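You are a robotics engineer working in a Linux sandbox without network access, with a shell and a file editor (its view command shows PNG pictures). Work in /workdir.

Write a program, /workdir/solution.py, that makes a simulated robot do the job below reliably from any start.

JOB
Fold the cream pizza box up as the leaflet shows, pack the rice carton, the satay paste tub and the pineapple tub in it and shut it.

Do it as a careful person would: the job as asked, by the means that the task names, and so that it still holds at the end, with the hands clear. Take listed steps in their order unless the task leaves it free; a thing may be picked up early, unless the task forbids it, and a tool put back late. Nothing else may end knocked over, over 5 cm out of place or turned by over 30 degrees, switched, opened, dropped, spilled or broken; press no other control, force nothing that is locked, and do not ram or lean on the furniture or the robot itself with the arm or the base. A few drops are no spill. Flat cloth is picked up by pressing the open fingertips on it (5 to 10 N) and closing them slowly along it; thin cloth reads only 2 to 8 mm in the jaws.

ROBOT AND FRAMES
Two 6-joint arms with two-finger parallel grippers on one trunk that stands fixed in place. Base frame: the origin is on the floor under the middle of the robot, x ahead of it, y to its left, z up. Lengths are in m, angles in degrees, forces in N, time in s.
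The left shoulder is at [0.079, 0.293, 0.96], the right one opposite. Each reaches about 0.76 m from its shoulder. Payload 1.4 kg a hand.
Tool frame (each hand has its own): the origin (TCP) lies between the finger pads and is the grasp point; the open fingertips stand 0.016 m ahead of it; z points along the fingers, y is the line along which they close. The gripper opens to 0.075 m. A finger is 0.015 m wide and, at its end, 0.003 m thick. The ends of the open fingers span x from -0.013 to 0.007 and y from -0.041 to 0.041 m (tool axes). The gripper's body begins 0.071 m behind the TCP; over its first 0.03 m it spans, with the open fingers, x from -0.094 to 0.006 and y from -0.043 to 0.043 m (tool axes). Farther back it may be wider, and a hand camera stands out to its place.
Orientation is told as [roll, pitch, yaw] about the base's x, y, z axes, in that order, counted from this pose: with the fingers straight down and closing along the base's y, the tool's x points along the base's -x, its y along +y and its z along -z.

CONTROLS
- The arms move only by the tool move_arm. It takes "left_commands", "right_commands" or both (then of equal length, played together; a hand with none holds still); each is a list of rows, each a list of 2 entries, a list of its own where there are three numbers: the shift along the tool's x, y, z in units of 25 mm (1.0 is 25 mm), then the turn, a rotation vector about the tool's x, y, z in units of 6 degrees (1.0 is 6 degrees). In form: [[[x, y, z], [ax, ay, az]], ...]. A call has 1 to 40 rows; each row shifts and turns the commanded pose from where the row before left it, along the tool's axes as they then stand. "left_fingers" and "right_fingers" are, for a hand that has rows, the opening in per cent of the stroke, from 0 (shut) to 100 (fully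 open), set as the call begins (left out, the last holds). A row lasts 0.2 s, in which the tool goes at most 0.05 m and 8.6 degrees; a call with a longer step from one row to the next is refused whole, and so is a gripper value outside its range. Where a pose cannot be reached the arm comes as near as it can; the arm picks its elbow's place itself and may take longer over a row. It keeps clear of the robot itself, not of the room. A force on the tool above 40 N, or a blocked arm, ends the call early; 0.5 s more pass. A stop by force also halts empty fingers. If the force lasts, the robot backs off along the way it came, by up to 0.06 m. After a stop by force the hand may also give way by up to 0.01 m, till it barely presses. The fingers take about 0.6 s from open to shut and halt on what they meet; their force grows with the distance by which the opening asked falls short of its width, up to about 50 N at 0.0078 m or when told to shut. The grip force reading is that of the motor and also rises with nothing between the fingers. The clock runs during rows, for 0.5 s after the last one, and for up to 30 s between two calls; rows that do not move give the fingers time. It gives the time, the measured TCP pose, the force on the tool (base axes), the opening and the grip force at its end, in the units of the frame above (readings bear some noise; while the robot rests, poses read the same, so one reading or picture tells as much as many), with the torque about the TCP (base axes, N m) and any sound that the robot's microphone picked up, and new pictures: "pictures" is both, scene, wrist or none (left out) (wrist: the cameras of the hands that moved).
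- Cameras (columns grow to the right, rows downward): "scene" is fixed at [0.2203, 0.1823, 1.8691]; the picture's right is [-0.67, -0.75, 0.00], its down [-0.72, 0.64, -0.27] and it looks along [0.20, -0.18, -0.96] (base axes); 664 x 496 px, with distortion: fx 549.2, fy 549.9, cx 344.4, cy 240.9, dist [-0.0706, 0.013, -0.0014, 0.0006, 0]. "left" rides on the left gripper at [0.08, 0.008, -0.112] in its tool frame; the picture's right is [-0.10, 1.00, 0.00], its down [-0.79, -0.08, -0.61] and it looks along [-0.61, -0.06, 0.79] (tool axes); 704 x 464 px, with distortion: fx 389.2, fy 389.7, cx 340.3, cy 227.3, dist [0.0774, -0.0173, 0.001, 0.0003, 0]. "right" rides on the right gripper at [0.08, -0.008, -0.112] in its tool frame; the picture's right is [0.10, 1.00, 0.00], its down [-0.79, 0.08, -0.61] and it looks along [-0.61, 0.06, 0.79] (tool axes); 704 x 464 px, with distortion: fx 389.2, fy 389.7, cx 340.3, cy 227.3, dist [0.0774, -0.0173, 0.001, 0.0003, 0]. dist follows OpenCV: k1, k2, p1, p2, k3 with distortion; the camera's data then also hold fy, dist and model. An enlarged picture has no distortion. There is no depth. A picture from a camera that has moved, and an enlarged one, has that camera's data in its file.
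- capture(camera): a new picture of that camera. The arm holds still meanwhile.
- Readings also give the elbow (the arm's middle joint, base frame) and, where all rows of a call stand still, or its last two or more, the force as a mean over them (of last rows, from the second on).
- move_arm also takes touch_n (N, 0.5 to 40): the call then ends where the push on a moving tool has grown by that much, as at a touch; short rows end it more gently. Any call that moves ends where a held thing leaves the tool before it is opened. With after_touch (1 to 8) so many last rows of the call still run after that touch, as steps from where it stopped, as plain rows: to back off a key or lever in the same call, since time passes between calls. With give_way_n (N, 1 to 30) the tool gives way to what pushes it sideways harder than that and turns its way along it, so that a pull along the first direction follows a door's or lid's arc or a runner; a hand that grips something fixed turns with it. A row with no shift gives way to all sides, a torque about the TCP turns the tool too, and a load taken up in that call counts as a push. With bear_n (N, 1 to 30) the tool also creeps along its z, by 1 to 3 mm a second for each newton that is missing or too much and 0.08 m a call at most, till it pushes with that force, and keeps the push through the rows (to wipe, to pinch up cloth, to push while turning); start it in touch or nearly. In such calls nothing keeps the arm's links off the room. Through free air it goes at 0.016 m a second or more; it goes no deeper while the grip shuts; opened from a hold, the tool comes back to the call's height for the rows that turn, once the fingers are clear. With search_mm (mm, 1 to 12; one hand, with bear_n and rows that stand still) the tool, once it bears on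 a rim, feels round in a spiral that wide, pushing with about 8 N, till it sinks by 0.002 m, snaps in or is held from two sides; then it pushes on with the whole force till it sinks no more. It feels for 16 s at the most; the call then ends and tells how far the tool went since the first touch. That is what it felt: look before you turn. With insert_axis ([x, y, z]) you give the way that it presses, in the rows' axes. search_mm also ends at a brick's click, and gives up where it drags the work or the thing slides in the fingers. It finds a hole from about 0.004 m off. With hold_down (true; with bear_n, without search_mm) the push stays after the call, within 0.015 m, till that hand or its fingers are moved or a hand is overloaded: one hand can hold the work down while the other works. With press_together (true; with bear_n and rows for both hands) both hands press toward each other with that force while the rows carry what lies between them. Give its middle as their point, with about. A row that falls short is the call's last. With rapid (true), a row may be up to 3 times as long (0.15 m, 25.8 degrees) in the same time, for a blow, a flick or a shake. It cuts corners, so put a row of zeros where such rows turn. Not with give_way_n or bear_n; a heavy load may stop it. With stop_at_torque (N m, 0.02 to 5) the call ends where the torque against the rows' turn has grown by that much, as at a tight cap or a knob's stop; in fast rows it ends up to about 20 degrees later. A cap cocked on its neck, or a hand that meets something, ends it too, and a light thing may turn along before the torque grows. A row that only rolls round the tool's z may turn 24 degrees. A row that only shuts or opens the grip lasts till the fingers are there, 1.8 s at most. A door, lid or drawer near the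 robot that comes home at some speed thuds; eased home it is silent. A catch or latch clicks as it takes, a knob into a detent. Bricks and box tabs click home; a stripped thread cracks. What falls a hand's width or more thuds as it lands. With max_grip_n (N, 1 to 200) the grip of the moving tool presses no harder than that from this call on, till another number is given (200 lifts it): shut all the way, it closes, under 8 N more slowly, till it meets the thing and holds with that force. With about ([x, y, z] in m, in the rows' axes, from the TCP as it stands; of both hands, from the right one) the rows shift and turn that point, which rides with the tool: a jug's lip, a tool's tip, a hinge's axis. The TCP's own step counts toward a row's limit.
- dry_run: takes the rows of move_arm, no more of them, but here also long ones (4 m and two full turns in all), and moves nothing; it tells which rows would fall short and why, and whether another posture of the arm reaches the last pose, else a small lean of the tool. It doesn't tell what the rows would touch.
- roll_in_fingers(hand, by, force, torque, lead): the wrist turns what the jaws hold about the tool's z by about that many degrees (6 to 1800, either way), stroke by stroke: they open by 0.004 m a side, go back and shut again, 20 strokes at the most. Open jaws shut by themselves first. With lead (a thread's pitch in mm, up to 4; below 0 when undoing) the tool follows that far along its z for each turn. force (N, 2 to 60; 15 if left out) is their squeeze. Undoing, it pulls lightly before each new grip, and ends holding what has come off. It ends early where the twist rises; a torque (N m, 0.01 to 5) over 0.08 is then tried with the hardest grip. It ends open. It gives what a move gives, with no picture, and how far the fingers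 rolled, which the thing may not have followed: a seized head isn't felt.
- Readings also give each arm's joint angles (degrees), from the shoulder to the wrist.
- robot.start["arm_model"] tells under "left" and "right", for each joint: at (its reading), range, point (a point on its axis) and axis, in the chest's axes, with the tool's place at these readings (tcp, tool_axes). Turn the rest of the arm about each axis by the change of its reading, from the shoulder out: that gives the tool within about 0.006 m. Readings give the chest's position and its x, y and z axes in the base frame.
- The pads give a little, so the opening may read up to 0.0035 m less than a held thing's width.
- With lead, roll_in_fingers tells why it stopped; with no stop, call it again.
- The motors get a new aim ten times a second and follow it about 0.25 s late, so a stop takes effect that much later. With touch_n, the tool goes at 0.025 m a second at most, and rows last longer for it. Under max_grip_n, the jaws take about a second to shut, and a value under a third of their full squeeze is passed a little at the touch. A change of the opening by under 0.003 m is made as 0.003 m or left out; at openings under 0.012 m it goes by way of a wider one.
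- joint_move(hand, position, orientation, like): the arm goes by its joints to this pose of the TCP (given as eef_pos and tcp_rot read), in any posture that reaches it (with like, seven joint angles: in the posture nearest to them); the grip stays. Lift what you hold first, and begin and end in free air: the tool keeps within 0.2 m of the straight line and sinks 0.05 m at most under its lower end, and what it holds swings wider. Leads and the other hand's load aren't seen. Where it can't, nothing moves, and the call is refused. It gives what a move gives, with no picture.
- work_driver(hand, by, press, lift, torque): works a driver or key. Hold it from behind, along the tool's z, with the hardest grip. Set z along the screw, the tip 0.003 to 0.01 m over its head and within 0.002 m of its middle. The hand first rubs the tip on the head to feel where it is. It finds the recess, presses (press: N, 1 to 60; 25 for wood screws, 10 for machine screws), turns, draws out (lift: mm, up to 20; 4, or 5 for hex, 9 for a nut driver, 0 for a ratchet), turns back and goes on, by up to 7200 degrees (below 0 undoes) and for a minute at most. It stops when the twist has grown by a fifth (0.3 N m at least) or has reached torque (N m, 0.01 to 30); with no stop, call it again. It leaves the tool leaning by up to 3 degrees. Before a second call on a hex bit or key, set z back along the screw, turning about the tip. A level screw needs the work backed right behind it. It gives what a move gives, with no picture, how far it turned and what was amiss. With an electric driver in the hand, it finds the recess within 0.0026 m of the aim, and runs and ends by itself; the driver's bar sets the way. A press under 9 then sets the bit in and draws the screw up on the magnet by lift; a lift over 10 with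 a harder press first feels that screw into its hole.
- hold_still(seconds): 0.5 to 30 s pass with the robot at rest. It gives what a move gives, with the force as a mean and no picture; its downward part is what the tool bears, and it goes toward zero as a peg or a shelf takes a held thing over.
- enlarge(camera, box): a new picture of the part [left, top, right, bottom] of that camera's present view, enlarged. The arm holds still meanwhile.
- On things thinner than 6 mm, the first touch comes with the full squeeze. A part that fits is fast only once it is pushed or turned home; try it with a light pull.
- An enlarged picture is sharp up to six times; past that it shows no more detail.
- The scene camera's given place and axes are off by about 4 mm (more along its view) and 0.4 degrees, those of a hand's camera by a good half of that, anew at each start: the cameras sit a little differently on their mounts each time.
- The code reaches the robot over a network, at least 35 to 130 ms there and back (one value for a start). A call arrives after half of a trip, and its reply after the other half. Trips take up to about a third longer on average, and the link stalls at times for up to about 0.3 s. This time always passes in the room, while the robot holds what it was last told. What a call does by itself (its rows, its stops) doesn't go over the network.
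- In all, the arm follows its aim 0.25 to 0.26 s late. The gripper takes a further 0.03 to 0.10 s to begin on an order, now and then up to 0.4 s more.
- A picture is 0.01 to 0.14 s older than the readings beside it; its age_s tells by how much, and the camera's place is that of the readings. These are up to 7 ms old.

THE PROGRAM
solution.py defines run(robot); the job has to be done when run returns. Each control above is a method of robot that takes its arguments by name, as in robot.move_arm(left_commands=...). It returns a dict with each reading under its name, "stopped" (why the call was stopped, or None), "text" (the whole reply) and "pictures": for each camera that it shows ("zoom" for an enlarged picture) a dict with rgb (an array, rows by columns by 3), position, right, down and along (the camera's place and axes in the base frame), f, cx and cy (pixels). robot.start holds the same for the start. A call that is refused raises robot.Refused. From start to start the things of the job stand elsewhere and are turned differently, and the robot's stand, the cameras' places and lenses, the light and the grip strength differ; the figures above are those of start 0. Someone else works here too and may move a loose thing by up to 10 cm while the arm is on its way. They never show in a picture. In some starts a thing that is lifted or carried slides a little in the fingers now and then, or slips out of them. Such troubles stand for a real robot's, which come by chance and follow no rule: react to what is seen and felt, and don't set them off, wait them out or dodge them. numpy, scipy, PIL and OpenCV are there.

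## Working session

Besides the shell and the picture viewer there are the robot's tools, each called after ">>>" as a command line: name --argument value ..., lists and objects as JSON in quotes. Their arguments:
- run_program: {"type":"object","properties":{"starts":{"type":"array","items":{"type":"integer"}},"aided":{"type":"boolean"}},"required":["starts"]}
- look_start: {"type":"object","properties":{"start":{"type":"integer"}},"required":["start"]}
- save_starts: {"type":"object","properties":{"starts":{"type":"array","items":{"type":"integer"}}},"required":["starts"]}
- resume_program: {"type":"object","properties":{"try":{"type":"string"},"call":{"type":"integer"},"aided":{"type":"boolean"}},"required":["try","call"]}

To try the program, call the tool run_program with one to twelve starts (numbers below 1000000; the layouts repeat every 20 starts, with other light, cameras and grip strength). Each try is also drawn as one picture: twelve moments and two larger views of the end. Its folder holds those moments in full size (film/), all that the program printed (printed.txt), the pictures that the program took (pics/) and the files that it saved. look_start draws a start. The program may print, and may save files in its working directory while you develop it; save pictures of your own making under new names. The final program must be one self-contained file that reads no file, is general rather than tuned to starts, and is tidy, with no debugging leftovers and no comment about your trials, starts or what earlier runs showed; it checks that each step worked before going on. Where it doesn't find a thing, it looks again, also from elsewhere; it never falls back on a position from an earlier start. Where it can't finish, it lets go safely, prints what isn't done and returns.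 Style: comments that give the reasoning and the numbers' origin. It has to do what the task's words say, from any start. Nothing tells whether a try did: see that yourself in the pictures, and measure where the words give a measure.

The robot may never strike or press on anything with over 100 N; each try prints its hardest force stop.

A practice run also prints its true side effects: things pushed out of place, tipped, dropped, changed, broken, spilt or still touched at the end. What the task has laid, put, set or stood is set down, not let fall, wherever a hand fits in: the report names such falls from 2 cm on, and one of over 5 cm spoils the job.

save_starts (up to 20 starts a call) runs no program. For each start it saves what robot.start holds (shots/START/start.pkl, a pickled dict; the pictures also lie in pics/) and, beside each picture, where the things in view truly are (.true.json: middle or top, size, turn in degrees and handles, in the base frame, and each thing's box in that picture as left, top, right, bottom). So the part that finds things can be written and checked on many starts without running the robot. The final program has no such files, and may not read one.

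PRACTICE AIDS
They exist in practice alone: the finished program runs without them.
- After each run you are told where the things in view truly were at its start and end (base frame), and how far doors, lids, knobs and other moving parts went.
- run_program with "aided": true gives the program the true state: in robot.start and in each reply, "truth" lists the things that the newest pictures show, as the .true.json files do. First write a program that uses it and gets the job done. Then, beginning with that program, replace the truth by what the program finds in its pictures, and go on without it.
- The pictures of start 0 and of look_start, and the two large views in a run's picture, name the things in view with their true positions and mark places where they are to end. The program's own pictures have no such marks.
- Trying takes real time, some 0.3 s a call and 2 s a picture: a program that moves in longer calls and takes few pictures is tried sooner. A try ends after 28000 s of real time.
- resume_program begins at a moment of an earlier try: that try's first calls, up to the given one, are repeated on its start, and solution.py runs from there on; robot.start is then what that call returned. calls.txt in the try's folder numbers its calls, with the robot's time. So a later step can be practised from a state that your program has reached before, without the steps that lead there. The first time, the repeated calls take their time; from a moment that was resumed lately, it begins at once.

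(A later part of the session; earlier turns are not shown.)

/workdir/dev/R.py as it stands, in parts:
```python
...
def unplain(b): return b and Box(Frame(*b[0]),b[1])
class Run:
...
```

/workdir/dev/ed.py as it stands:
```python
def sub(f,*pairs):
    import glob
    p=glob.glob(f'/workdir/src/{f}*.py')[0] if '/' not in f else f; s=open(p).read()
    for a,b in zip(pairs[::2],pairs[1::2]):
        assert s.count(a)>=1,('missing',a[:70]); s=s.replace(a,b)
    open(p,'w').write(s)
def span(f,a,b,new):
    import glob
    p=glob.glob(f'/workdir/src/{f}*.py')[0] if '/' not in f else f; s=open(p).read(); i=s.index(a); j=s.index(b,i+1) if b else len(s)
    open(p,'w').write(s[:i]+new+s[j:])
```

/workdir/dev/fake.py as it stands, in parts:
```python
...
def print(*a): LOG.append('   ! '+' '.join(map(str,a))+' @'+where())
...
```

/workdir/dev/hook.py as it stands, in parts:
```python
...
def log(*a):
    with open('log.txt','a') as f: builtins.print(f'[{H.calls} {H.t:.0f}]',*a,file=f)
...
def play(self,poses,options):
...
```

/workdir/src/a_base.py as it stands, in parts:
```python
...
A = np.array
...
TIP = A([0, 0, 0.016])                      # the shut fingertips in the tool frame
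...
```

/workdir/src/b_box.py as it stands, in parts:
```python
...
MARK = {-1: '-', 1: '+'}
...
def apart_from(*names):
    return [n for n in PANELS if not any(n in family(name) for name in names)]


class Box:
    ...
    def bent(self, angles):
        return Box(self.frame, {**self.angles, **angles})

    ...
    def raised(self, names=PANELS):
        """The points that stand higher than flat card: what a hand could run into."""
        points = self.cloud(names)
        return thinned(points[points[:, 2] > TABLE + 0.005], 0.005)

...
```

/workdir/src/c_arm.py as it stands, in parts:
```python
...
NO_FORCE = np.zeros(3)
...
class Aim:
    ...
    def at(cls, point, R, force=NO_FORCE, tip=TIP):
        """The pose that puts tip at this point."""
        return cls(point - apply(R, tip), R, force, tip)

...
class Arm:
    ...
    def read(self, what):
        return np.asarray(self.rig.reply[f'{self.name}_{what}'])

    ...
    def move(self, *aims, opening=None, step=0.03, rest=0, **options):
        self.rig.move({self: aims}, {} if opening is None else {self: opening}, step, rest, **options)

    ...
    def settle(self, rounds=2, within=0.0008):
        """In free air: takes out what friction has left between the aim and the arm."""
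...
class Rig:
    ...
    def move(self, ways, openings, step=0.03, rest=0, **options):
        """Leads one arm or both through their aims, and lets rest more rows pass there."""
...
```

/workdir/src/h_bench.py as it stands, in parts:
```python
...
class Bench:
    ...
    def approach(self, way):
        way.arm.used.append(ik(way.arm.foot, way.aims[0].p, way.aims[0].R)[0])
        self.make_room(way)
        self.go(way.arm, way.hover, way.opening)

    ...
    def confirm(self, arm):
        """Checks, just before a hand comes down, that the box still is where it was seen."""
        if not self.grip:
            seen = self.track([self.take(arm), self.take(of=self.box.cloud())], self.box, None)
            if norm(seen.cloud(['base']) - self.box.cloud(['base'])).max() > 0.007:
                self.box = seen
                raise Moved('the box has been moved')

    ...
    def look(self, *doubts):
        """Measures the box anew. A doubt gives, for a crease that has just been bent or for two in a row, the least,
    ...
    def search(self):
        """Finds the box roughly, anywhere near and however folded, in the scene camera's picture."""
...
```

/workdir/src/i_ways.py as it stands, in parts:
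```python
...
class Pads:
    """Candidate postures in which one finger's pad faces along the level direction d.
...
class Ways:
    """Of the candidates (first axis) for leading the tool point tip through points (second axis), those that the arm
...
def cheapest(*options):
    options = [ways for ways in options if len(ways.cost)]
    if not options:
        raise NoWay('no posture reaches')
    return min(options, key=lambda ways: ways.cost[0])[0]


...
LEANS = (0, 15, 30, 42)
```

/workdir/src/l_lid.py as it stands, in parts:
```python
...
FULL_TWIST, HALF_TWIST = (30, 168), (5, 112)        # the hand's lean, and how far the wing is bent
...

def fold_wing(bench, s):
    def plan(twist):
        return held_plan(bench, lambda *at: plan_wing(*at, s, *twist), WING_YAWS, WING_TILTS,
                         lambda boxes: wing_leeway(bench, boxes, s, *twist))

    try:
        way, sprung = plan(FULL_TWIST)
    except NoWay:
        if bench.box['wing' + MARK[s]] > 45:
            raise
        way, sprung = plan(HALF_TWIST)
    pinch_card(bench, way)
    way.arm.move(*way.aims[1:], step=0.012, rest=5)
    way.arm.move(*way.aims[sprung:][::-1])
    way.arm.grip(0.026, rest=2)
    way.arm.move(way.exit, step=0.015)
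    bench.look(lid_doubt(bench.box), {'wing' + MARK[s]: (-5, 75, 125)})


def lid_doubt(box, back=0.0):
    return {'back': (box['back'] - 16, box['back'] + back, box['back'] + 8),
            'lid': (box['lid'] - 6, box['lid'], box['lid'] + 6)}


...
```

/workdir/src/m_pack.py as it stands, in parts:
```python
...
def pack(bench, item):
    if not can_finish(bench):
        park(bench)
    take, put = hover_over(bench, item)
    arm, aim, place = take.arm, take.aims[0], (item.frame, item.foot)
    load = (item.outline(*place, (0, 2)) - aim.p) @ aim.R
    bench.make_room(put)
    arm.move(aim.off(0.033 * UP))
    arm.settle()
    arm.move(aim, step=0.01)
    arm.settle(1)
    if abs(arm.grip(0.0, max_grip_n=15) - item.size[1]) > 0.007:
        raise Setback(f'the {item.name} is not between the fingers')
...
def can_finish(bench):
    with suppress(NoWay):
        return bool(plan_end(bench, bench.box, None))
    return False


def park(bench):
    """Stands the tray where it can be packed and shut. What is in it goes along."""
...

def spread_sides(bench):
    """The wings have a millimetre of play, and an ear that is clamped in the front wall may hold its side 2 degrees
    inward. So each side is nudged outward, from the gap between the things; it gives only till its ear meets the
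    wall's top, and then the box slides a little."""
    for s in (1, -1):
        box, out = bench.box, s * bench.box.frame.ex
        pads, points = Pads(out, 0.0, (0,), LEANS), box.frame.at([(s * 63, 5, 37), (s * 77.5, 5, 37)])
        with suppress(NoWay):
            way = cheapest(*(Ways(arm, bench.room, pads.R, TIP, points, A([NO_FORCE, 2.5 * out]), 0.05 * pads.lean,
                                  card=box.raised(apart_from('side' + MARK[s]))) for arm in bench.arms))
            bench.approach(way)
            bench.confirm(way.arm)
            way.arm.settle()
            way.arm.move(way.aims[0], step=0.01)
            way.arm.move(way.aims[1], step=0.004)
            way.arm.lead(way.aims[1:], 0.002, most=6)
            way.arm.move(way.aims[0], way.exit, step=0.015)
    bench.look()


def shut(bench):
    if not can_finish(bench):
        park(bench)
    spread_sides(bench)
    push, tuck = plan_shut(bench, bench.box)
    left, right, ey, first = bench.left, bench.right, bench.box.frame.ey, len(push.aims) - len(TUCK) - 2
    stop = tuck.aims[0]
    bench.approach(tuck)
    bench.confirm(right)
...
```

```bash
cd /workdir; cat > /tmp/e1.py <<'EOF'
exec(open('/workdir/dev/ed.py').read())
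span('m_', 'def spread_sides(bench):', 'def shut(bench):', '''def spread_side(bench):
    """The wings have a millimetre of play. The right side has been set upright by the hand that held it, but the left
    one may be kept 2 degrees inward by its ear, which is clamped in the front wall. So it is nudged outward, from the
    gap between the things; it gives only till its ear meets the wall's top, and then the box slides a little."""
    box, out = bench.box, -bench.box.frame.ex
    pads, points = Pads(out, 0.0, (0,), LEANS), box.frame.at([(-63, 5, 37), (-77.5, 5, 37)])
    with suppress(NoWay):
        way = cheapest(*(Ways(arm, bench.room, pads.R, TIP, points, A([NO_FORCE, 2.5 * out]), 0.05 * pads.lean,
                              card=box.raised(apart_from('side-'))) for arm in bench.arms))
        bench.approach(way)
        bench.confirm(way.arm)
        way.arm.settle()
        way.arm.move(way.aims[0], step=0.01)
        way.arm.move(way.aims[1], step=0.004, rest=2)
        way.arm.move(way.aims[0], way.exit, step=0.015)
        bench.look()


''')
sub('m_', '''    if not can_finish(bench):
        park(bench)
    spread_sides(bench)
''', '''    spread_side(bench)
    if not can_finish(bench):
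        park(bench)
''')
sub('l_', '''def fold_wing(bench, s):
    def plan(twist):''', '''def fold_wing(bench, s):
    wing = 'wing' + MARK[s]

    def plan(twist):''', '''        way, sprung = plan(FULL_TWIST)
''', '''        (way, sprung), doubt = plan(FULL_TWIST), (-5, 75, 125)
''', '''        if bench.box['wing' + MARK[s]] > 45:
            raise
        way, sprung = plan(HALF_TWIST)
''', '''        if bench.box[wing] > 45:
            raise
        (way, sprung), doubt = plan(HALF_TWIST), (-5, 57, 65)
''', '''    bench.look(lid_doubt(bench.box), {'wing' + MARK[s]: (-5, 75, 125)})
''', '''    bench.look(lid_doubt(bench.box), {wing: doubt})
    bench.box = bench.box.bent({wing: min(bench.box[wing], doubt[2])})      # seen edge on, it may seem to keep more
''')
EOF
cat dev/ed.py; python3 /tmp/e1.py; sed -n 220,246p src/m_pack.py; grep -n "class .*Setback\|class .*NoWay\|class OutOfReach\|class Moved\|class GiveUp" src/*.py; grep -n "def move" -A16 src/c_arm.py | head -30; grep -n "side+" src/k_place.py | head -5; grep -n "spread" dev/*.py dev/mk
```

```text
def sub(f,*pairs):
    import glob
    p=glob.glob(f'/workdir/src/{f}*.py')[0] if '/' not in f else f; s=open(p).read()
    for a,b in zip(pairs[::2],pairs[1::2]):
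        assert s.count(a)>=1,('missing',a[:70]); s=s.replace(a,b)
    open(p,'w').write(s)
def span(f,a,b,new):
    import glob
    p=glob.glob(f'/workdir/src/{f}*.py')[0] if '/' not in f else f; s=open(p).read(); i=s.index(a); j=s.index(b,i+1) if b else len(s)
    open(p,'w').write(s[:i]+new+s[j:])


def spread_side(bench):
    """The wings have a millimetre of play. The right side has been set upright by the hand that held it, but the left
    one may be kept 2 degrees inward by its ear, which is clamped in the front wall. So it is nudged outward, from the
    gap between the things; it gives only till its ear meets the wall's top, and then the box slides a little."""
    box, out = bench.box, -bench.box.frame.ex
    pads, points = Pads(out, 0.0, (0,), LEANS), box.frame.at([(-63, 5, 37), (-77.5, 5, 37)])
    with suppress(NoWay):
        way = cheapest(*(Ways(arm, bench.room, pads.R, TIP, points, A([NO_FORCE, 2.5 * out]), 0.05 * pads.lean,
                              card=box.raised(apart_from('side-'))) for arm in bench.arms))
        bench.approach(way)
        bench.confirm(way.arm)
        way.arm.settle()
        way.arm.move(way.aims[0], step=0.01)
        way.arm.move(way.aims[1], step=0.004, rest=2)
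        way.arm.move(way.aims[0], way.exit, step=0.015)
        bench.look()


def shut(bench):
    spread_side(bench)
    if not can_finish(bench):
        park(bench)
    push, tuck = plan_shut(bench, bench.box)
    left, right, ey, first = bench.left, bench.right, bench.box.frame.ey, len(push.aims) - len(TUCK) - 2
    stop = tuck.aims[0]
src/a_base.py:26:class Setback(Exception):
src/a_base.py:30:class LostHold(Setback):
src/a_base.py:34:class OutOfReach(Setback):
src/a_base.py:38:class Blocked(Setback):
src/a_base.py:42:class NoWay(Setback):
src/a_base.py:46:class Moved(Setback):
src/a_base.py:50:class GiveUp(Exception):
104:    def move(self, *aims, opening=None, step=0.03, rest=0, **options):
105-        self.rig.move({self: aims}, {} if opening is None else {self: opening}, step, rest, **options)
106-
107-    def push(self, aim, **options):
108-        """A move against card. Card that yields between the fingers is told as a lost hold, and card that resists a
109-        soft posture as a blockage. Neither is a mishap here, but both take the push off the other hand."""
110-        through = False
111-        for attempt in range(6):
112-            try:
113-                if attempt and self.other.busy:
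114-                    self.other.move(self.other.aim, step=0.02)
115-                if not through:
116-                    self.move(aim, **options)
117-                return
118-            except LostHold:
119-                pass
120-            except Blocked:     # told only when the rows are through
--
182:    def move(self, ways, openings, step=0.03, rest=0, **options):
183-        """Leads one arm or both through their aims, and lets rest more rows pass there."""
184-        poses = {}
185-        for arm, aims in ways.items():
186-            poses[arm] = [arm.command]
187-            for aim in aims:
188-                poses[arm] += line(poses[arm][-1], arm.order(aim), step)
189-            arm.aim = aims[-1]
190-        for arm, opening in openings.items():
191-            options[arm.name + '_fingers'] = float(np.clip(opening / STROKE * 100, 0, 100))
192-        count = max(len(p) for p in poses.values()) - 1 + rest
193-        for first in range(0, count, 40):
```

```bash
cd /workdir; grep -nE "STAGE close|shut mem|!!|END" runs/103_start21/log.txt | cut -c1-200; grep -n "resume\|RESUME\|state" dev/mk | head; ls dev; grep -n "resume\|pkl" dev/hook*.py | head -20
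```

```text
101:[824 1216] STAGE close
102:[824 1216] shut mem 260
104:[842 1246] !! shutting the lid: the lid jams
107:[855 1273] shut mem 260
117:[900 1334] !! shutting the lid: the lid jams
120:[913 1357] shut mem 260
130:[959 1424] !! shutting the lid: the lid jams
133:[972 1444] shut mem 260
143:[1017 1507] !! shutting the lid: the lid jams
157:[1031 1534] END real 2014 cpu 175 mem 375 true [  0.395   0.095 -11.133   0.   ] F89 T84 I95 B44 L21 fl70 s-89 fe-90 be-92 w-75 s+89 fe+90 be+93 w+88
6:    state=None
12:            if r['kind']=='state' and r['call']==int(c): state=base64.b64encode(r['data']).decode()
13:        assert state
14:    s+=open('/workdir/dev/hook.py').read()+f"CHEAT={o.get('cheat',0)}\nUNTIL={o.get('until',99)}\nSTATE={state!r}\nFILM={1 if o.get('film')=='1' else o.get('film',0)!r}\n"
L.py
R.py
V.py
arm.py
at
base.py
call
caps.pkl
caps.py
chk.py
cmd.py
dump.py
e1.py
e10.py
e11.py
e12.py
e13.py
e14.py
e15.py
e16.py
e17.py
e18.py
e19.py
e2.py
e20.py
e21.py
e22.py
e23.py
e24.py
e25.py
e26.py
e27.py
e28.py
e29.py
e3.py
e30.py
e31.py
e4.py
e5.py
e6.py
e7.py
e8.py
e9.py
ed.py
exe.py
fake.py
fake2.py
fl
hook.py
kin.py
lay.py
lg
lidp.py
mk
model.py
mont.py
mv.py
plan.py
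pnp.py
rect.py
rect2.py
s1.py
top.py
vk.py
x_self.py
x_trunk.py
50:    with open('rec.pkl','ab') as f: pickle.dump(d,f)
```

```bash
cd /workdir; cat dev/mk; sed -n 98,106p runs/103_start21/log.txt | cut -c1-200; grep -n "STATE" -B1 -A8 dev/hook.py | head -50; grep -n "def hold_tray\|def plan_grip\|def plan_hold" -A8 src/*.py | head -30
```

```text
#!/usr/bin/env python3
# mk [cheat=1] [until=N] [from=NNN_startS:call] [plain=1]
import sys,glob,pickle,base64,py_compile
o=dict(a.split('=') for a in sys.argv[1:]); s=''.join(open(f).read() for f in sorted(glob.glob('/workdir/src/[a-y]_*.py')))
if not o.get('plain'):
    state=None
    if 'from' in o:
        d,c=o['from'].split(':'); d=glob.glob(f'/workdir/runs/{d}')[0]; f=open(d+'/rec.pkl','rb')
        while True:
            try: r=pickle.load(f)
            except EOFError: break
            if r['kind']=='state' and r['call']==int(c): state=base64.b64encode(r['data']).decode()
        assert state
    s+=open('/workdir/dev/hook.py').read()+f"CHEAT={o.get('cheat',0)}\nUNTIL={o.get('until',99)}\nSTATE={state!r}\nFILM={1 if o.get('film')=='1' else o.get('film',0)!r}\n"
    if 'extra' in o: s+=open(o['extra']).read()
open('/workdir/solution.py','w').write(s); py_compile.compile('/workdir/solution.py',doraise=True); print(len(s.splitlines()),'lines')
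[824 1216]   spot rice carton True [0.421 0.124 0.    0.   ] true [   0.421    0.126 -179.133    0.   ] [0.743, 0.773] 0
[824 1216]   spot satay paste tub True [0.382 0.059 0.    0.   ] true [  0.381   0.059 -82.133   0.   ] [0.743, 0.776] 0
[824 1216]   spot pineapple tub True [0.451 0.057 0.    0.   ] true [   0.451    0.058 -113.133    0.   ] [0.743, 0.776] 0
[824 1216] STAGE close
[824 1216] shut mem 260
[828 1223]   true [ 0.417  0.093 -0.133  0.   ] F89 T86 I92 B28 fl70 s-92 fe-90 be-90 w-88 s+89 fe+90 be+92 w+88 | err 1.1 -0.6 -0.2 -0.5 T+4 I-7 s--4 fe-+6 be-+4 w--5 fe++6 cpu 0.6
[842 1246] !! shutting the lid: the lid jams
[842 1246] back_off mem 260
[855 1273]   true [  0.434   0.081 -12.133   0.   ] F89 T86 I93 B44 L19 fl70 s-92 fe-90 be-92 w-86 s+89 fe+90 be+93 w+88 | err 1.1 1.0 0.3 -0.5 I-9 B+3 fe-+6 be-+3 fe++5 be++4 cpu 0.8
133-    robot=Proxy(robot); t0=time.time()
134:    if STATE:
135:        u=Un(io.BytesIO(zlib.decompress(base64.b64decode(STATE)))); u.robot=robot; bench,h=u.load(); H.__dict__.update(h); bench.rig.reply=robot.start; bench.__dict__.setdefault('guesses',[]); [a.__dict__.setdefault(k,[]) for a in bench.arms for k in ('used','shunned')]
136-    else: bench=Bench(robot)
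137-    try:
138-        for H.stage in range(H.stage,min(len(STAGES),UNTIL)):
139-            save(bench); log('STAGE',STAGES[H.stage].__name__); STAGES[H.stage](bench)
140-    except Exception:
141-        log(traceback.format_exc()[-1500:])
142-    log('END real',round(time.time()-t0),'cpu',round(time.process_time()),'mem',resource.getrusage(0).ru_maxrss//1000,'true',true_box() and show(true_box()))
src/l_lid.py:21:def plan_grip(bench, box):
src/l_lid.py-22-    return cheapest(*(holding(bench, [box.frame], grip) for grip in GRIPS)),
src/l_lid.py-23-
src/l_lid.py-24-
src/l_lid.py-25-def beside_grip(bench, box, grip, ways):
src/l_lid.py-26-    return pair([(ways, holding(bench, [box.frame], grip))])[0]
src/l_lid.py-27-
src/l_lid.py-28-
src/l_lid.py-29-def carry_frames(bench, box, goal, grip):
```

```bash
cd /workdir; sed -n 1,20p src/l_lid.py; dev/mk from=103_start21:824
```

```text
# ------------------------------------------------------------------------------------------------ folding the lid
# The right hand holds the finished tray by its double front wall, and turns it to where the left can work.

GRIPS = ((25, 0), (30, -45), (15, 0), (32, -15), (38, -45), (15, -45))      # lean, and place along the wall (mm)
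LID_YAWS = (0, 9, -9, 18)


def grip_pose(frame, grip):
    lean, x = grip
    return frame.at(x, -83, 20), axes(frame.ex * sind(lean) - frame.ez * cosd(lean), -frame.ex)


def holding(bench, frames, grip):
    """The right hand's way while it holds the front wall of the tray in these frames."""
    points, R = grip_pose(Frame(*A([frame.place for frame in frames]).T), grip)
    return Ways(bench.right, bench.room, R[None], TIP, points, -7 * UP, 0.0, 0.038, 0.05 * UP, (-1, 0.05 * UP))


3106 lines
```

>>> resume_program --try "103_start21" --call 824 --aided true

```text
start 21: the program ran to its end; ended at 1602 s after 269 calls; force stops 0; side effects: none; picture: runs/105_start21/film.png
truly, at the start (base frame, m): cream pizza box middle [0.347, 0.187, 0.742], turned 35.0 degrees; rice carton middle [0.445, -0.191, 0.764], turned -127.0 degrees; cream pizza box inside top [0.346, 0.188, 0.743], turned 35.0 degrees; satay paste tub middle [0.308, -0.086, 0.765], turned -127.0 degrees; pineapple tub middle [0.375, -0.138, 0.765], turned -127.0 degrees; rice kit board middle [0.375, -0.138, 0.744], turned -127.0 degrees; cream pizza box left side middle [0.261, 0.128, 0.742], turned to -0.0 degrees (shut 90.0, open 0.0); cream pizza box left front ear middle [0.325, 0.036, 0.742], turned to 0.0 degrees (shut 90.0, open 0.0); cream pizza box front wall middle [0.409, 0.097, 0.742], turned to -0.0 degrees (shut 90.0, open 0.0); cream pizza box wall top middle [0.424, 0.076, 0.742], turned to 0.0 degrees (shut 90.0, open 0.0); cream pizza box left back ear middle [0.2, 0.218, 0.742], turned to -0.0 degrees (shut 90.0, open 0.0); cream pizza box back wall middle [0.285, 0.277, 0.742], turned to -0.0 degrees (shut 90.0, open 0.0); cream pizza box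 inner wall middle [0.438, 0.055, 0.742], turned to 0.0 degrees (shut 90.0, open 0.0); cream pizza box right side middle [0.433, 0.246, 0.742], turned to -0.0 degrees (shut 90.0, open 0.0); cream pizza box right front ear middle [0.496, 0.154, 0.742], turned to -0.0 degrees (shut 90.0, open 0.0); cream pizza box right back ear middle [0.371, 0.336, 0.742], turned to -0.0 degrees (shut 90.0, open 0.0)
truly, at the end (base frame, m): cream pizza box middle [0.404, 0.095, 0.741], turned -12.0 degrees; rice carton middle [0.415, 0.126, 0.758], turned 169.0 degrees; cream pizza box inside top [0.405, 0.097, 0.743], turned -12.0 degrees; satay paste tub middle [0.365, 0.067, 0.759], turned -91.0 degrees; pineapple tub middle [0.435, 0.054, 0.759], turned -122.0 degrees; cream pizza box lid flap middle [0.439, 0.266, 0.934], turned to 70.0 degrees (shut 90.0, open 0.0); cream pizza box left lid wing middle [0.353, 0.248, 0.857], turned to 75.9 degrees (shut 90.0, open 0.0); cream pizza box wall top middle [0.388, 0.013, 0.787], turned to 84.5 degrees (shut 90.0, open 0.0); cream pizza box inner wall middle [0.388, 0.017, 0.765], turned to 94.5 degrees (shut 90.0, open 0.0); cream pizza box front wall middle [0.387, 0.01, 0.764], turned to 89.4 degrees (shut 90.0, open 0.0); cream pizza box lid middle [0.435, 0.245, 0.847], turned to 21.1 degrees (shut 90.0, open 0.0); cream pizza box right side middle [0.485, 0.079, 0.764], turned to 88.9 degrees (shut 90.0, open 0.0); cream pizza box left side middle [0.324, 0.112, 0.764], turned to 88.8 degrees (shut 90.0, open 0.0); cream pizza box right lid wing middle [0.508, 0.215, 0.857], turned to 88.0 degrees (shut 90.0, open 0.0); rice kit board middle [0.375, -0.138, 0.744], turned -127.0 degrees; cream pizza box right back ear middle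 [0.476, 0.164, 0.764], turned to 92.6 degrees (shut 90.0, open 0.0)
truly, parts that move: cream pizza box left side turns from 90 (shut) to 0 (open) degrees: -0 at the start, -0 to 160.8 on the way, 88.8 at the end; cream pizza box left front ear turns from 90 (shut) to 0 (open) degrees: 0 at the start, -78.5 to 132.3 on the way, 89.6 at the end; cream pizza box front wall turns from 90 (shut) to 0 (open) degrees: -0 at the start, -0.7 to 95 on the way, 89.4 at the end; cream pizza box wall top turns from 90 (shut) to 0 (open) degrees: 0 at the start, 0 to 98.3 on the way, 84.5 at the end; cream pizza box left back ear turns from 90 (shut) to 0 (open) degrees: -0 at the start, -78.4 to 156.7 on the way, 92.2 at the end; cream pizza box back wall turns from 90 (shut) to 0 (open) degrees: -0 at the start, -0.1 to 90.9 on the way, 44.3 at the end; cream pizza box inner wall turns from 90 (shut) to 0 (open) degrees: 0 at the start, 0 to 109.1 on the way, 94.5 at the end; cream pizza box right side turns from 90 (shut) to 0 (open) degrees: -0 at the start, -0 to 137.7 on the way, 88.9 at the end
shutting the lid: the lid jams
shutting the lid: the lid jams
shutting the lid: the lid jams
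shutting the lid: the lid jams
```

```bash
cd /workdir; cat runs/105_start21/log.txt | cut -c1-210 | head -50
```

```text
[824 1216] STAGE close
[824 1216] shut mem 100
[829 1223]   true [ 0.417  0.093 -0.303  0.   ] F89 T86 I92 B28 fl70 s-92 fe-90 be-90 w-88 s+89 fe+90 be+92 w+88 | err -0.4 -2.1 -0.1 -1.2 T+6 I-4 fe-+5 w--5 fe++3 cpu 0.5
[839 1236]   true [ 0.411  0.092 -0.133  0.   ] F89 T86 I92 B28 fl70 s-91 fe-90 be-90 w-88 s+89 fe+90 be+92 w+88 | err 0.7 0.6 0.3 -0.4 T+6 I-4 s--4 fe-+5 w--5 fe++5 cpu 0.8
[843 1241]   true [ 0.411  0.092 -0.133  0.   ] F89 T86 I92 B28 fl70 s-91 fe-90 be-90 w-88 s+89 fe+90 be+92 w+88 | err 0.7 0.0 0.1 -0.4 T+7 I-4 s--4 fe-+6 be-+4 w--5 fe++5 cpu 0.6
[857 1262] !! shutting the lid: the lid jams
[857 1262] back_off mem 125
[870 1287]   true [  0.429   0.08  -12.133   0.   ] F89 T86 I93 B43 L19 fl70 s-91 fe-90 be-92 w-86 s+89 fe+90 be+93 w+88 | err 1.4 -0.1 0.2 -0.3 T+7 I-4 B+4 L-3 s--4 fe-+5 be-+5 w--4 fe++6 be++3 cpu 0.8
[870 1287] shut mem 137
[874 1292]   true [  0.429   0.08  -11.81    0.   ] F89 T86 I93 B43 L19 fl70 s-91 fe-90 be-92 w-86 s+89 fe+90 be+93 w+88 | err 1.5 0.9 -0.0 -1.8 T+7 I-4 B+4 fl-3 s--4 fe-+4 be-+5 w--4 fe++5 cpu 0.5
[885 1308]   true [  0.423   0.082 -12.133   0.   ] F89 T86 I93 B43 L19 fl70 s-91 fe-90 be-92 w-86 s+89 fe+90 be+93 w+88 | err -0.7 -1.4 0.2 -0.8 T+6 I-6 fe-+6 be-+5 w--4 fe++6 cpu 0.7
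[885 1308] park mem 135
[885 1308] let_go mem 135
[885 1308] take_tray (25, 0) mem 135
[889 1313]   true [  0.423   0.082 -12.133   0.   ] F89 T86 I93 B43 L19 fl70 s-91 fe-90 be-92 w-86 s+89 fe+90 be+93 w+88 | err 0.1 1.1 0.4 -0.1 T+6 I-6 s--3 be-+5 w--4 cpu 0.5
[895 1321] carry [0.39  0.105 0.    0.   ] mem 125
[904 1330]   true [ 0.394  0.103 -0.815  0.   ] F90 T87 I94 B42 L18 fl70 s-91 fe-90 be-92 w-86 s+89 fe+90 be+92 w+88 | err 0.5 -0.5 -0.0 -0.0 T+5 I-9 fe-+8 fe++5 cpu 0.2
[904 1330] let_go mem 159
[913 1342]   true [ 0.394  0.103 -1.133  0.   ] F89 T86 I93 B42 L18 fl70 s-91 fe-90 be-92 w-86 s+89 fe+90 be+92 w+88 | err 0.2 -2.0 0.2 -0.1 T+8 I-7 fe-+5 fe++6 cpu 0.7
[917 1348]   true [ 0.394  0.103 -1.133  0.   ] F89 T86 I93 B42 L18 fl70 s-91 fe-90 be-92 w-86 s+89 fe+90 be+92 w+88 | err -1.4 0.2 0.2 -0.5 T+9 I-7 fe-+8 w--3 fe++6 cpu 0.5
[931 1368] !! shutting the lid: the lid jams
[931 1368] back_off mem 159
[944 1389]   true [  0.413   0.092 -13.133   0.   ] F89 T86 I94 B43 L20 fl70 s-90 fe-90 be-92 w-82 s+89 fe+90 be+93 w+88 | err 2.4 0.8 0.1 -0.1 T+15 I-5 fe-+6 be-+3 fe++6 cpu 0.9
[944 1389] shut mem 159
[948 1397]   true [  0.413   0.092 -13.012   0.   ] F89 T86 I94 B43 L20 fl70 s-90 fe-90 be-92 w-82 s+89 fe+90 be+93 w+88 | err -0.8 -0.9 0.0 -0.6 T+15 I-5 fe-+6 be-+4 fe++6 cpu 0.5
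[959 1411]   true [  0.407   0.094 -14.133   0.   ] F89 T86 I94 B43 L20 fl70 s-90 fe-90 be-92 w-82 s+89 fe+90 be+93 w+88 | err -2.3 -1.6 -0.4 -0.5 T+15 I-5 s--3 fe-+4 fe++4 be++3 cpu 0.9
[959 1411] park mem 141
[959 1411] let_go mem 141
[959 1411] take_tray (25, 0) mem 141
[963 1419]   true [  0.407   0.094 -14.133   0.   ] F89 T86 I94 B43 L20 fl70 s-90 fe-90 be-92 w-82 s+89 fe+90 be+93 w+88 | err 1.0 0.3 -0.3 -0.1 T+15 I-5 s--3 cpu 0.5
[969 1428] carry [0.42  0.092 0.    0.   ] mem 150
[978 1437]   true [ 0.422  0.092 -0.133  0.   ] F90 T86 I95 B43 L20 fl70 s-90 fe-90 be-92 w-82 s+89 fe+90 be+92 w+88 | err -1.2 -1.4 -0.0 -0.0 T+13 I-8 fe-+5 fe++7 cpu 0.2
[978 1437] let_go mem 141
[988 1449]   true [ 0.422  0.092 -0.133  0.   ] F89 T85 I94 B43 L20 fl70 s-90 fe-90 be-92 w-82 s+89 fe+90 be+92 w+88 | err -0.6 -1.4 0.1 0.0 T+16 I-6 s--4 fe-+5 be-+3 w--3 fe++6 cpu 0.8
[992 1452]   true [ 0.422  0.092 -0.133  0.   ] F89 T85 I94 B43 L20 fl70 s-90 fe-90 be-92 w-82 s+89 fe+90 be+92 w+88 | err 1.3 -0.8 0.1 -0.5 T+17 I-6 s--4 fe-+6 be-+4 fe++6 cpu 0.5
[1006 1472] !! shutting the lid: the lid jams
[1006 1472] back_off mem 149
[1019 1492]   true [  0.438   0.082 -10.133   0.   ] F89 T85 I94 B44 L21 fl70 s-89 fe-90 be-92 w-77 s+89 fe+90 be+93 w+88 | err 1.5 0.7 -0.4 -0.5 T+16 I-5 s--3 fe-+5 be-+5 fe++6 be++3 cpu 0.8
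[1019 1492] shut mem 141
[1023 1499]   true [  0.438   0.082 -10.574   0.   ] F89 T85 I94 B44 L21 fl70 s-89 fe-90 be-92 w-77 s+89 fe+90 be+93 w+88 | err 1.9 1.9 0.2 -0.8 T+16 I-5 fl-5 fe-+5 be-+5 fe++5 cpu 0.5
[1034 1514]   true [  0.432   0.083 -11.133   0.   ] F89 T85 I94 B44 L20 fl70 s-89 fe-90 be-92 w-77 s+89 fe+90 be+93 w+88 | err 0.0 0.2 -0.4 -0.3 T+16 I-6 fe-+4 be-+5 fe++5 cpu 0.7
[1034 1514] park mem 141
[1034 1514] let_go mem 141
[1034 1514] take_tray (25, 0) mem 141
[1038 1518]   true [  0.432   0.083 -11.443   0.   ] F89 T85 I94 B44 L20 fl70 s-89 fe-90 be-92 w-77 s+89 fe+90 be+93 w+88 | err 0.0 2.0 0.1 0.0 T+17 I-5 be-+5 cpu 0.6
[1044 1527] carry [0.39  0.105 0.    0.   ] mem 149
[1054 1544]   true [ 0.391  0.103 -0.133  0.   ] F90 T86 I95 B43 L20 fl70 s-89 fe-90 be-92 w-77 s+89 fe+90 be+92 w+88 | err 0.3 -1.3 -0.5 -0.0 T+11 I-11 fe-+7 fe++6 cpu 0.1
[1054 1544] let_go mem 141
[1063 1556]   true [ 0.391  0.103 -0.133  0.   ] F89 T85 I94 B43 L20 fl70 s-89 fe-90 be-92 w-77 s+89 fe+90 be+92 w+88 | err 1.6 -0.8 -0.5 -0.5 T+14 I-10 fe-+6 be-+3 fe++6 be++3 cpu 0.7
[1067 1561]   true [ 0.391  0.103 -0.133  0.   ] F89 T85 I94 B43 L20 fl70 s-89 fe-90 be-92 w-77 s+89 fe+90 be+92 w+88 | err -1.4 1.5 -0.3 -0.1 T+14 I-10 fl-5 s--4 fe-+5 be-+4 fe++6 cpu 0.5
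```

View /workdir/runs/105_start21/film.png

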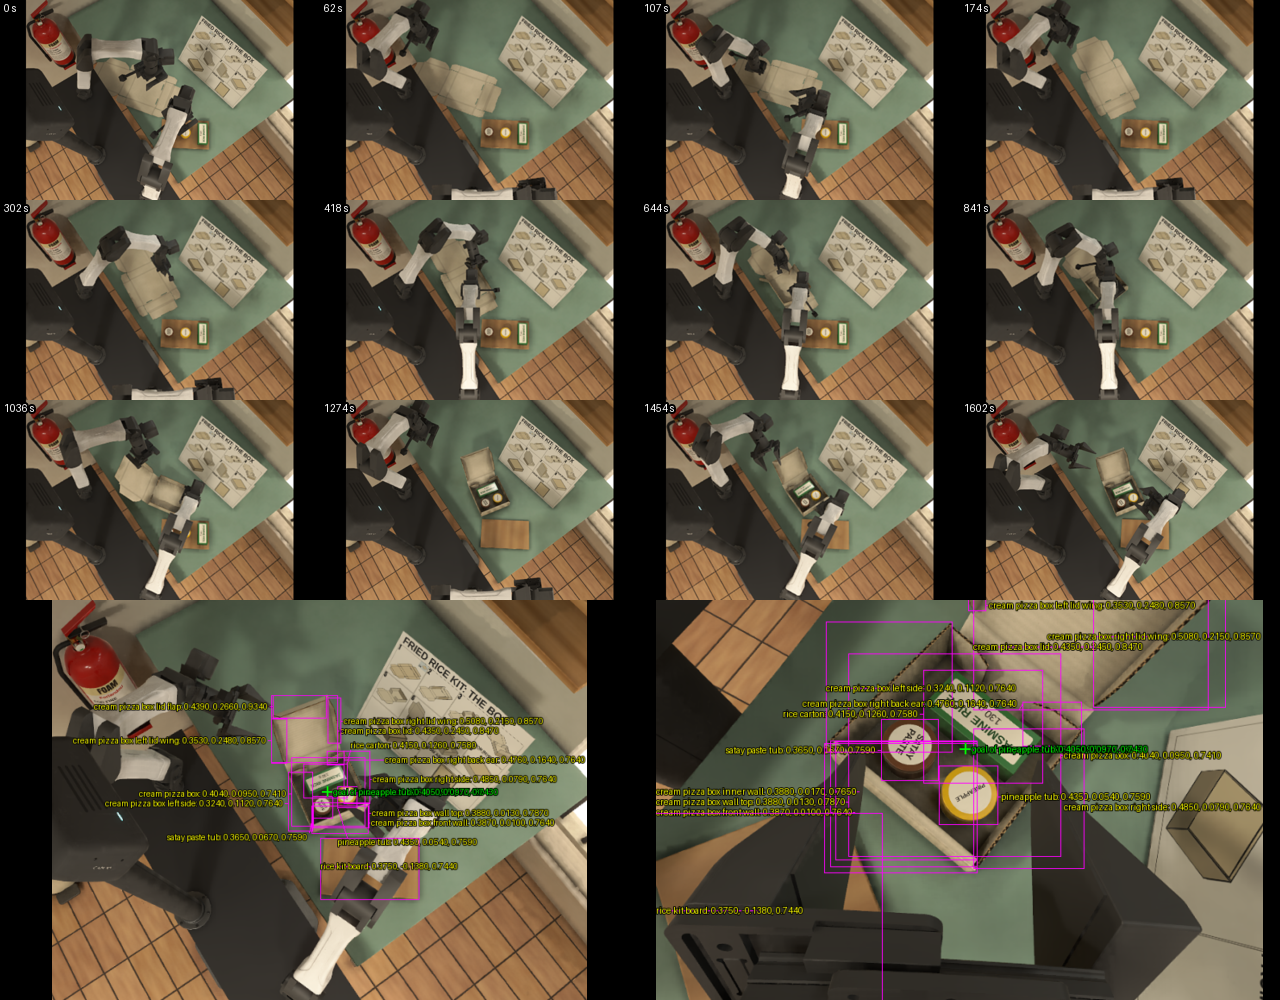

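```bash
cd /workdir; cat dev/R.py | head -40; cat > /tmp/j.py <<'EOF'
exec(open('/workdir/dev/R.py').read())
import glob,re,os
for d in sorted(glob.glob('/workdir/runs/*_start*')):
    n=int(os.path.basename(d)[:3])
    if n<95 or not os.path.exists(d+'/log.txt'): continue
    L=open(d+'/log.txt').read()
    m=re.search(r'\[(\d+) \d+\] STAGE close',L)
    if not m: continue
    c=int(m.group(1)); r=Run(os.path.basename(d))
    vs=[v for v in r.recs if v['kind']=='view' and v['truth']]
    out=''
    for v in ([v for v in vs if v['call']<=c][-1:] or vs[:1])+[v for v in vs if v['call']>c and 'look' in v.get('tag','')][:1]+vs[-1:]:
        B=unplain(v['truth']); out+=' | '+' '.join(f"{k[0]+k[-1]}{B[k]:.1f}" for k in ('side-','wing-','side+','wing+'))
    print(os.path.basename(d),out,'B%.0f L%.0f'%(B['back'],B['lid']),re.findall(r'!! shutting the lid: (.*)',L)[:1])
EOF
timeout 200 python3 /tmp/j.py; sed -n 1,75p src/b_box.py
```

```text
# offline access to recorded runs
exec(open('/workdir/dev/V.py').read()); exec(open('/workdir/dev/lay.py').read())
import zlib
def unplain(b): return b and Box(Frame(*b[0]),b[1])
class Run:
    def __init__(s,name):
        s.dir=sorted(glob.glob(f'/workdir/runs/{name}*'),key=len)[0]; s.name=s.dir.split('/')[-1]; s.recs=[]; f=open(s.dir+'/rec.pkl','rb')
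        while True:
            try: s.recs.append(pickle.load(f))
            except EOFError: break
        s.views={r['call']:r for r in s.recs if r['kind']=='view'}; s.tracks=[r for r in s.recs if r['kind']=='track']
        s.files={}
        pics=sorted((p for p in glob.glob(s.dir+'/pics/*.png') if not os.path.basename(p).startswith('000')),key=lambda p:int(os.path.basename(p).split('_')[0]))
        seq=[r for r in s.recs if r['kind']=='view' or r['kind']=='move' and r.get('film')]
        for p,r in zip(pics[-len(seq):],seq):
            if r['kind']=='view': s.files[r['call']]=p
    def view(s,call):
        r=s.views[call]; rgb=cv2.imread(s.files[call])[...,::-1].copy(); cam=Camera(dict(r['lens'],rgb=rgb),r['position'],r['R'])
        op=np.unpackbits(np.frombuffer(zlib.decompress(r['open']),np.uint8))[:rgb.shape[0]*rgb.shape[1]].reshape(rgb.shape[:2])>0
        cam.cover=lambda *a: ~op
        v=View(cam,[],r['tint']); del cam.cover; v.rec=r; v.name=r['name']; return v
def draw(v,boxes=(),cols=((255,0,0),(0,255,0),(0,128,255)),cam=None,gain=None,mask=True):
    im=v.camera.picture['rgb'].astype(float); im=np.clip(im*(gain or 200/np.percentile(im,97)),0,255).astype(np.uint8)
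    if mask: im[~v.open]//=2
    for b,c in zip(boxes,cols):
        pts,px,n,o,_=contour(b,cam or v.camera,CREASES); ok=o&in_sight(v,b,pts,px)
        for p in px[ok]: cv2.circle(im,(int(p[0]*4),int(p[1]*4)),4,c,-1,shift=2)
    return im

import io
class Un(pickle.Unpickler):
    def persistent_load(s,i): return globals()[i[1]] if i[0]=='c' else s.robot if i[0]=='robot' else np.broadcast_to(np.uint8(0),i[1])
def state(run,call,robot=None):
    r=[x for x in run.recs if x['kind']=='state' and x['call']==call][-1]; u=Un(io.BytesIO(zlib.decompress(r['data']))); u.robot=robot; return u.load()[0]

class _Arm:
    def __init__(s,name): s.name=name; s.side=SIDE[name]; s.told=Foot(s.side)
def calibrated(run,call,errors):
    """a view taken with zero errors, under the errors found afterwards"""
    v=run.view(call); s=Shot.__new__(Shot); s.told=v.camera; s.q=v.rec['q']; s.arm=_Arm(v.name) if v.name in SIDE else None
099_start1  | s-90.5 w-88.6 s+88.9 w+88.3 | s-90.5 w-88.4 s+89.5 w+88.3 | s-90.5 w-88.4 s+89.5 w+88.3 B87 L93 []
099_start2  | s-90.3 w-88.2 s+88.7 w+88.3 | s-90.3 w-88.0 s+89.5 w+88.3 | s-90.3 w-88.0 s+89.5 w+88.3 B87 L93 []
099_start5  | s-90.7 w-88.4 s+88.9 w+88.1 | s-90.7 w-88.4 s+89.5 w+88.1 | s-90.7 w-88.4 s+89.5 w+88.1 B87 L93 []
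101_start11  | s-90.8 w-88.6 s+89.2 w+88.6 | s-90.8 w-88.5 s+89.5 w+88.3 | s-90.8 w-88.5 s+89.5 w+88.3 B89 L94 []
101_start13  | s-90.8 w-88.3 s+88.9 w+88.4 | s-90.8 w-88.2 s+89.5 w+88.2 | s-90.8 w-88.2 s+89.5 w+88.2 B87 L93 []
101_start15  | s-90.7 w-88.1 s+88.9 w+88.0 | s-90.7 w-88.1 s+89.5 w+87.9 | s-90.7 w-88.1 s+89.5 w+87.9 B87 L93 []
101_start16  | s-90.6 w-88.5 s+89.0 w+88.4 | s-90.6 w-88.3 s+89.5 w+88.2 | s-90.6 w-88.3 s+89.5 w+88.2 B87 L93 []
101_start17  | s-90.5 w-88.9 s+89.0 w+88.4 | s-90.5 w-88.7 s+89.5 w+88.2 | s-90.5 w-88.7 s+89.5 w+88.2 B88 L93 []
101_start18  | s-90.6 w-88.0 s+88.8 w+88.3 | s-90.6 w-88.1 s+89.5 w+88.2 | s-90.6 w-88.1 s+89.5 w+88.2 B87 L93 []
101_start19  | s-90.8 w-88.2 s+89.0 w+88.4 | s-90.8 w-88.2 s+89.5 w+88.3 | s-90.8 w-88.2 s+89.5 w+88.3 B88 L93 []
102_start0  | s-89.5 w-88.8 s+89.2 w+89.1 | s-89.5 w-88.7 s+89.6 w+88.7 | s-89.6 w-88.5 s+89.6 w+88.7 B87 L94 []
102_start10  | s-90.7 w-88.5 s+89.0 w+88.2 | s-90.6 w-88.3 s+89.5 w+88.2 | s-90.6 w-88.3 s+89.5 w+88.2 B87 L93 []
102_start4  | s-90.7 w-88.2 s+89.1 w+88.2 | s-90.7 w-88.1 s+89.4 w+88.1 | s-90.7 w-88.1 s+89.4 w+88.1 B88 L94 []
102_start7  | s-90.5 w-87.9 s+88.8 w+89.0 | s-90.4 w-88.0 s+89.5 w+88.7 | s-90.4 w-88.0 s+89.5 w+88.7 B87 L94 []
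102_start8  | s-90.4 w-88.2 s+88.8 w+88.1 | s-90.4 w-88.0 s+89.5 w+88.1 | s-90.4 w-88.0 s+89.5 w+88.1 B88 L94 []
102_start9  | s-90.2 w-88.1 s+88.9 w+88.8 | s-90.2 w-87.9 s+89.5 w+88.4 | s-90.2 w-87.9 s+89.5 w+88.4 B87 L93 []
103_start21  | s-91.5 w-87.7 s+89.0 w+88.1 | s-91.5 w-85.9 s+89.0 w+88.1 | s-88.8 w-75.2 s+88.9 w+88.0 B44 L21 ['the lid jams']
103_start22  | s-90.6 w-88.4 s+88.9 w+88.3 | s-90.6 w-88.2 s+89.5 w+88.2 | s-90.6 w-88.2 s+89.5 w+88.2 B87 L93 []
103_start23  | s-90.4 w-88.4 s+88.9 w+88.3 | s-90.3 w-88.2 s+89.6 w+88.3 | s-90.3 w-88.2 s+89.6 w+88.3 B88 L93 []
103_start25  | s-90.4 w-88.5 s+88.8 w+88.3 | s-90.4 w-88.4 s+89.6 w+88.3 | s-90.4 w-88.4 s+89.6 w+88.3 B87 L95 []
103_start27  | s-91.0 w-88.4 s+88.8 w+89.2 | s-90.9 w-88.5 s+89.5 w+89.0 | s-90.9 w-88.5 s+89.5 w+89.0 B88 L94 []
103_start32  | s-91.0 w-88.2 s+88.9 w+88.0 | s-91.0 w-88.3 s+89.5 w+87.9 | s-91.0 w-88.3 s+89.5 w+87.9 B87 L93 []
104_start41  | s-90.5 w-88.1 s+89.0 w+88.3 | s-90.5 w-88.0 s+88.9 w+88.2 | s-90.5 w-88.0 s+88.9 w+88.2 B29 L-1 ['the box has been moved']
104_start43  | s-91.2 w-88.5 s+88.9 w+88.5 | s-91.2 w-88.5 s+88.8 w+88.5 | s-90.8 w-88.5 s+89.5 w+88.4 B88 L93 ['the box has been moved']
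104_start44  | s-90.5 w-88.3 s+89.7 w+88.2 | s-90.5 w-88.2 s+89.4 w+88.2 | s-90.5 w-88.2 s+88.9 w+88.1 B29 L-0 ['the box has been moved']
104_start46  | s-90.6 w-89.2 s+89.0 w+58.0 | s-90.6 w-89.2 s+89.0 w+58.0 | s-90.6 w-89.1 s+88.9 w+57.9 B29 L0 ['the box has been moved']
104_start49  | s-90.6 w-88.3 s+89.0 w+88.1 | s-90.6 w-88.3 s+88.9 w+88.1 | s-90.5 w-88.2 s+89.5 w+88.1 B88 L94 ['the box has been moved']
104_start54  | s-90.7 w-88.6 s+89.0 w+88.0 | s-90.7 w-88.6 s+89.0 w+88.0 | s-90.7 w-88.5 s+88.9 w+87.9 B29 L-0 ['the box has been moved']
104_start56  | s-90.8 w-88.6 s+88.9 w+87.7 | s-90.8 w-88.6 s+88.9 w+87.6 | s-90.8 w-88.6 s+88.8 w+87.6 B29 L-0 ['the box has been moved']
104_start59  | s-89.3 w-89.0 s+89.1 w+88.5 | s-89.0 w-89.0 s+89.0 w+88.5 | s-89.6 w-88.7 s+89.6 w+88.3 B88 L94 []
105_start21  | s-91.5 w-87.7 s+89.0 w+88.1 | s-91.4 w-87.7 s+89.0 w+88.1 | s-88.8 w-75.9 s+88.9 w+88.0 B44 L21 ['the lid jams']

# ----------------------------------------------------------------------------------------------------- the box
# The blank's die line, measured in enlarged pictures (mm, flat frame). "-" is the side at x < 0.

CARD = 3.0                  # thickness, mm
WALL = 45.0                 # from a wall's crease to its top, mm


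class Panel:
    """One flat piece of the blank: it turns about axis through pivot, and folds up for angles above 0."""

    def __init__(self, parent, pivot, axis, outline):
        self.parent, self.pivot, self.axis, self.outline = parent, A([*pivot, CARD / 2]), axis, A(outline, float)
        along = unit(np.roll(self.outline, -1, 0) - self.outline)
        self.normals = np.c_[along[:, 1], -along[:, 0]]
        self.offsets = dot(self.normals, self.outline)
        low, high = self.outline.min(0), self.outline.max(0)
        inner = np.stack(grid(*(np.arange(a + 3.5, b, 8) for a, b in zip(low, high))), -1)
        self.inner = inner[self.depth(inner) > 0]
        rim = [np.linspace(a, b, int(norm(b - a) / 4) + 1, endpoint=False)
               for a, b in zip(self.outline, np.roll(self.outline, -1, 0))]
        points = np.vstack([self.inner] + rim)
        self.points = np.c_[points, np.full(len(points), CARD / 2)]

    def depth(self, flat):
        """How far these points lie inside the outline (below 0: outside)."""
        return (self.offsets - flat[..., :2] @ self.normals.T).min(-1)


def _panels():
    def mirrored(half):
        return half + [(-x, y) for x, y in half[::-1]]

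    panels = {
        'base': Panel(None, (0, 0), X, mirrored([(81.5, -86.5), (81.5, 86.5)])),
        'front': Panel('base', (0, -86.5), -X, mirrored([(83, -131.5), (83, -92), (81.5, -86.5)])),
        'top': Panel('front', (0, -131.5), -X, mirrored([(78.7, -138.5), (78.7, -131.5)])),
        'inner': Panel('top', (0, -138.5), -X, mirrored([(75.8, -181.5), (78.7, -138.5)])),
        'back': Panel('base', (0, 86.5), X, mirrored([(81.5, 86.5), (81.5, 131.5)])),
        'lid': Panel('back', (0, 131.5), X, mirrored([(77.5, 131.5), (77.5, 294.6)])),
        'flap': Panel('lid', (0, 294.6), X, mirrored([(72, 294.6), (60.5, 331)]))}
    for s, mark in ((-1, '-'), (1, '+')):
        def sided(points):
            return [(s * x, y) for x, y in points][::s]

        panels['side' + mark] = Panel('base', (s * 81.5, 0), -s * Y, sided(
            [(81.5, -83.5), (126.3, -83.5), (126.3, 83.5), (81.5, 83.5)]))
        panels['front ear' + mark] = Panel('side' + mark, (0, -83.3), -X, sided(
            [(84.5, -142), (115, -142), (124.7, -122), (124.7, -83.5), (84.5, -83.5)]))
        panels['back ear' + mark] = Panel('side' + mark, (0, 83.3), X, sided(
            [(84.5, 83.5), (124.7, 83.5), (124.7, 115.5), (115, 135.3), (84.5, 135.3)]))
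        panels['wing' + mark] = Panel('lid', (s * 77, 0), -s * Y, sided(
            [(77, 138), (84.5, 139.3), (92, 144.3), (99, 152.5), (106.5, 164.3), (113.7, 178.7), (113.7, 273),
             (77, 286.7)]))
    return panels


PANELS = _panels()
CREASES = list(PANELS)[1:]
MARK = {-1: '-', 1: '+'}


def family(name):
    """A panel and all that hang on it."""
    return [name] + [n for child, panel in PANELS.items() if panel.parent == name for n in family(child)]


def apart_from(*names):
    return [n for n in PANELS if not any(n in family(name) for name in names)]


class Box:
    """The box at one moment: its frame and the angle of each crease."""

    def __init__(self, frame, angles=None):
```

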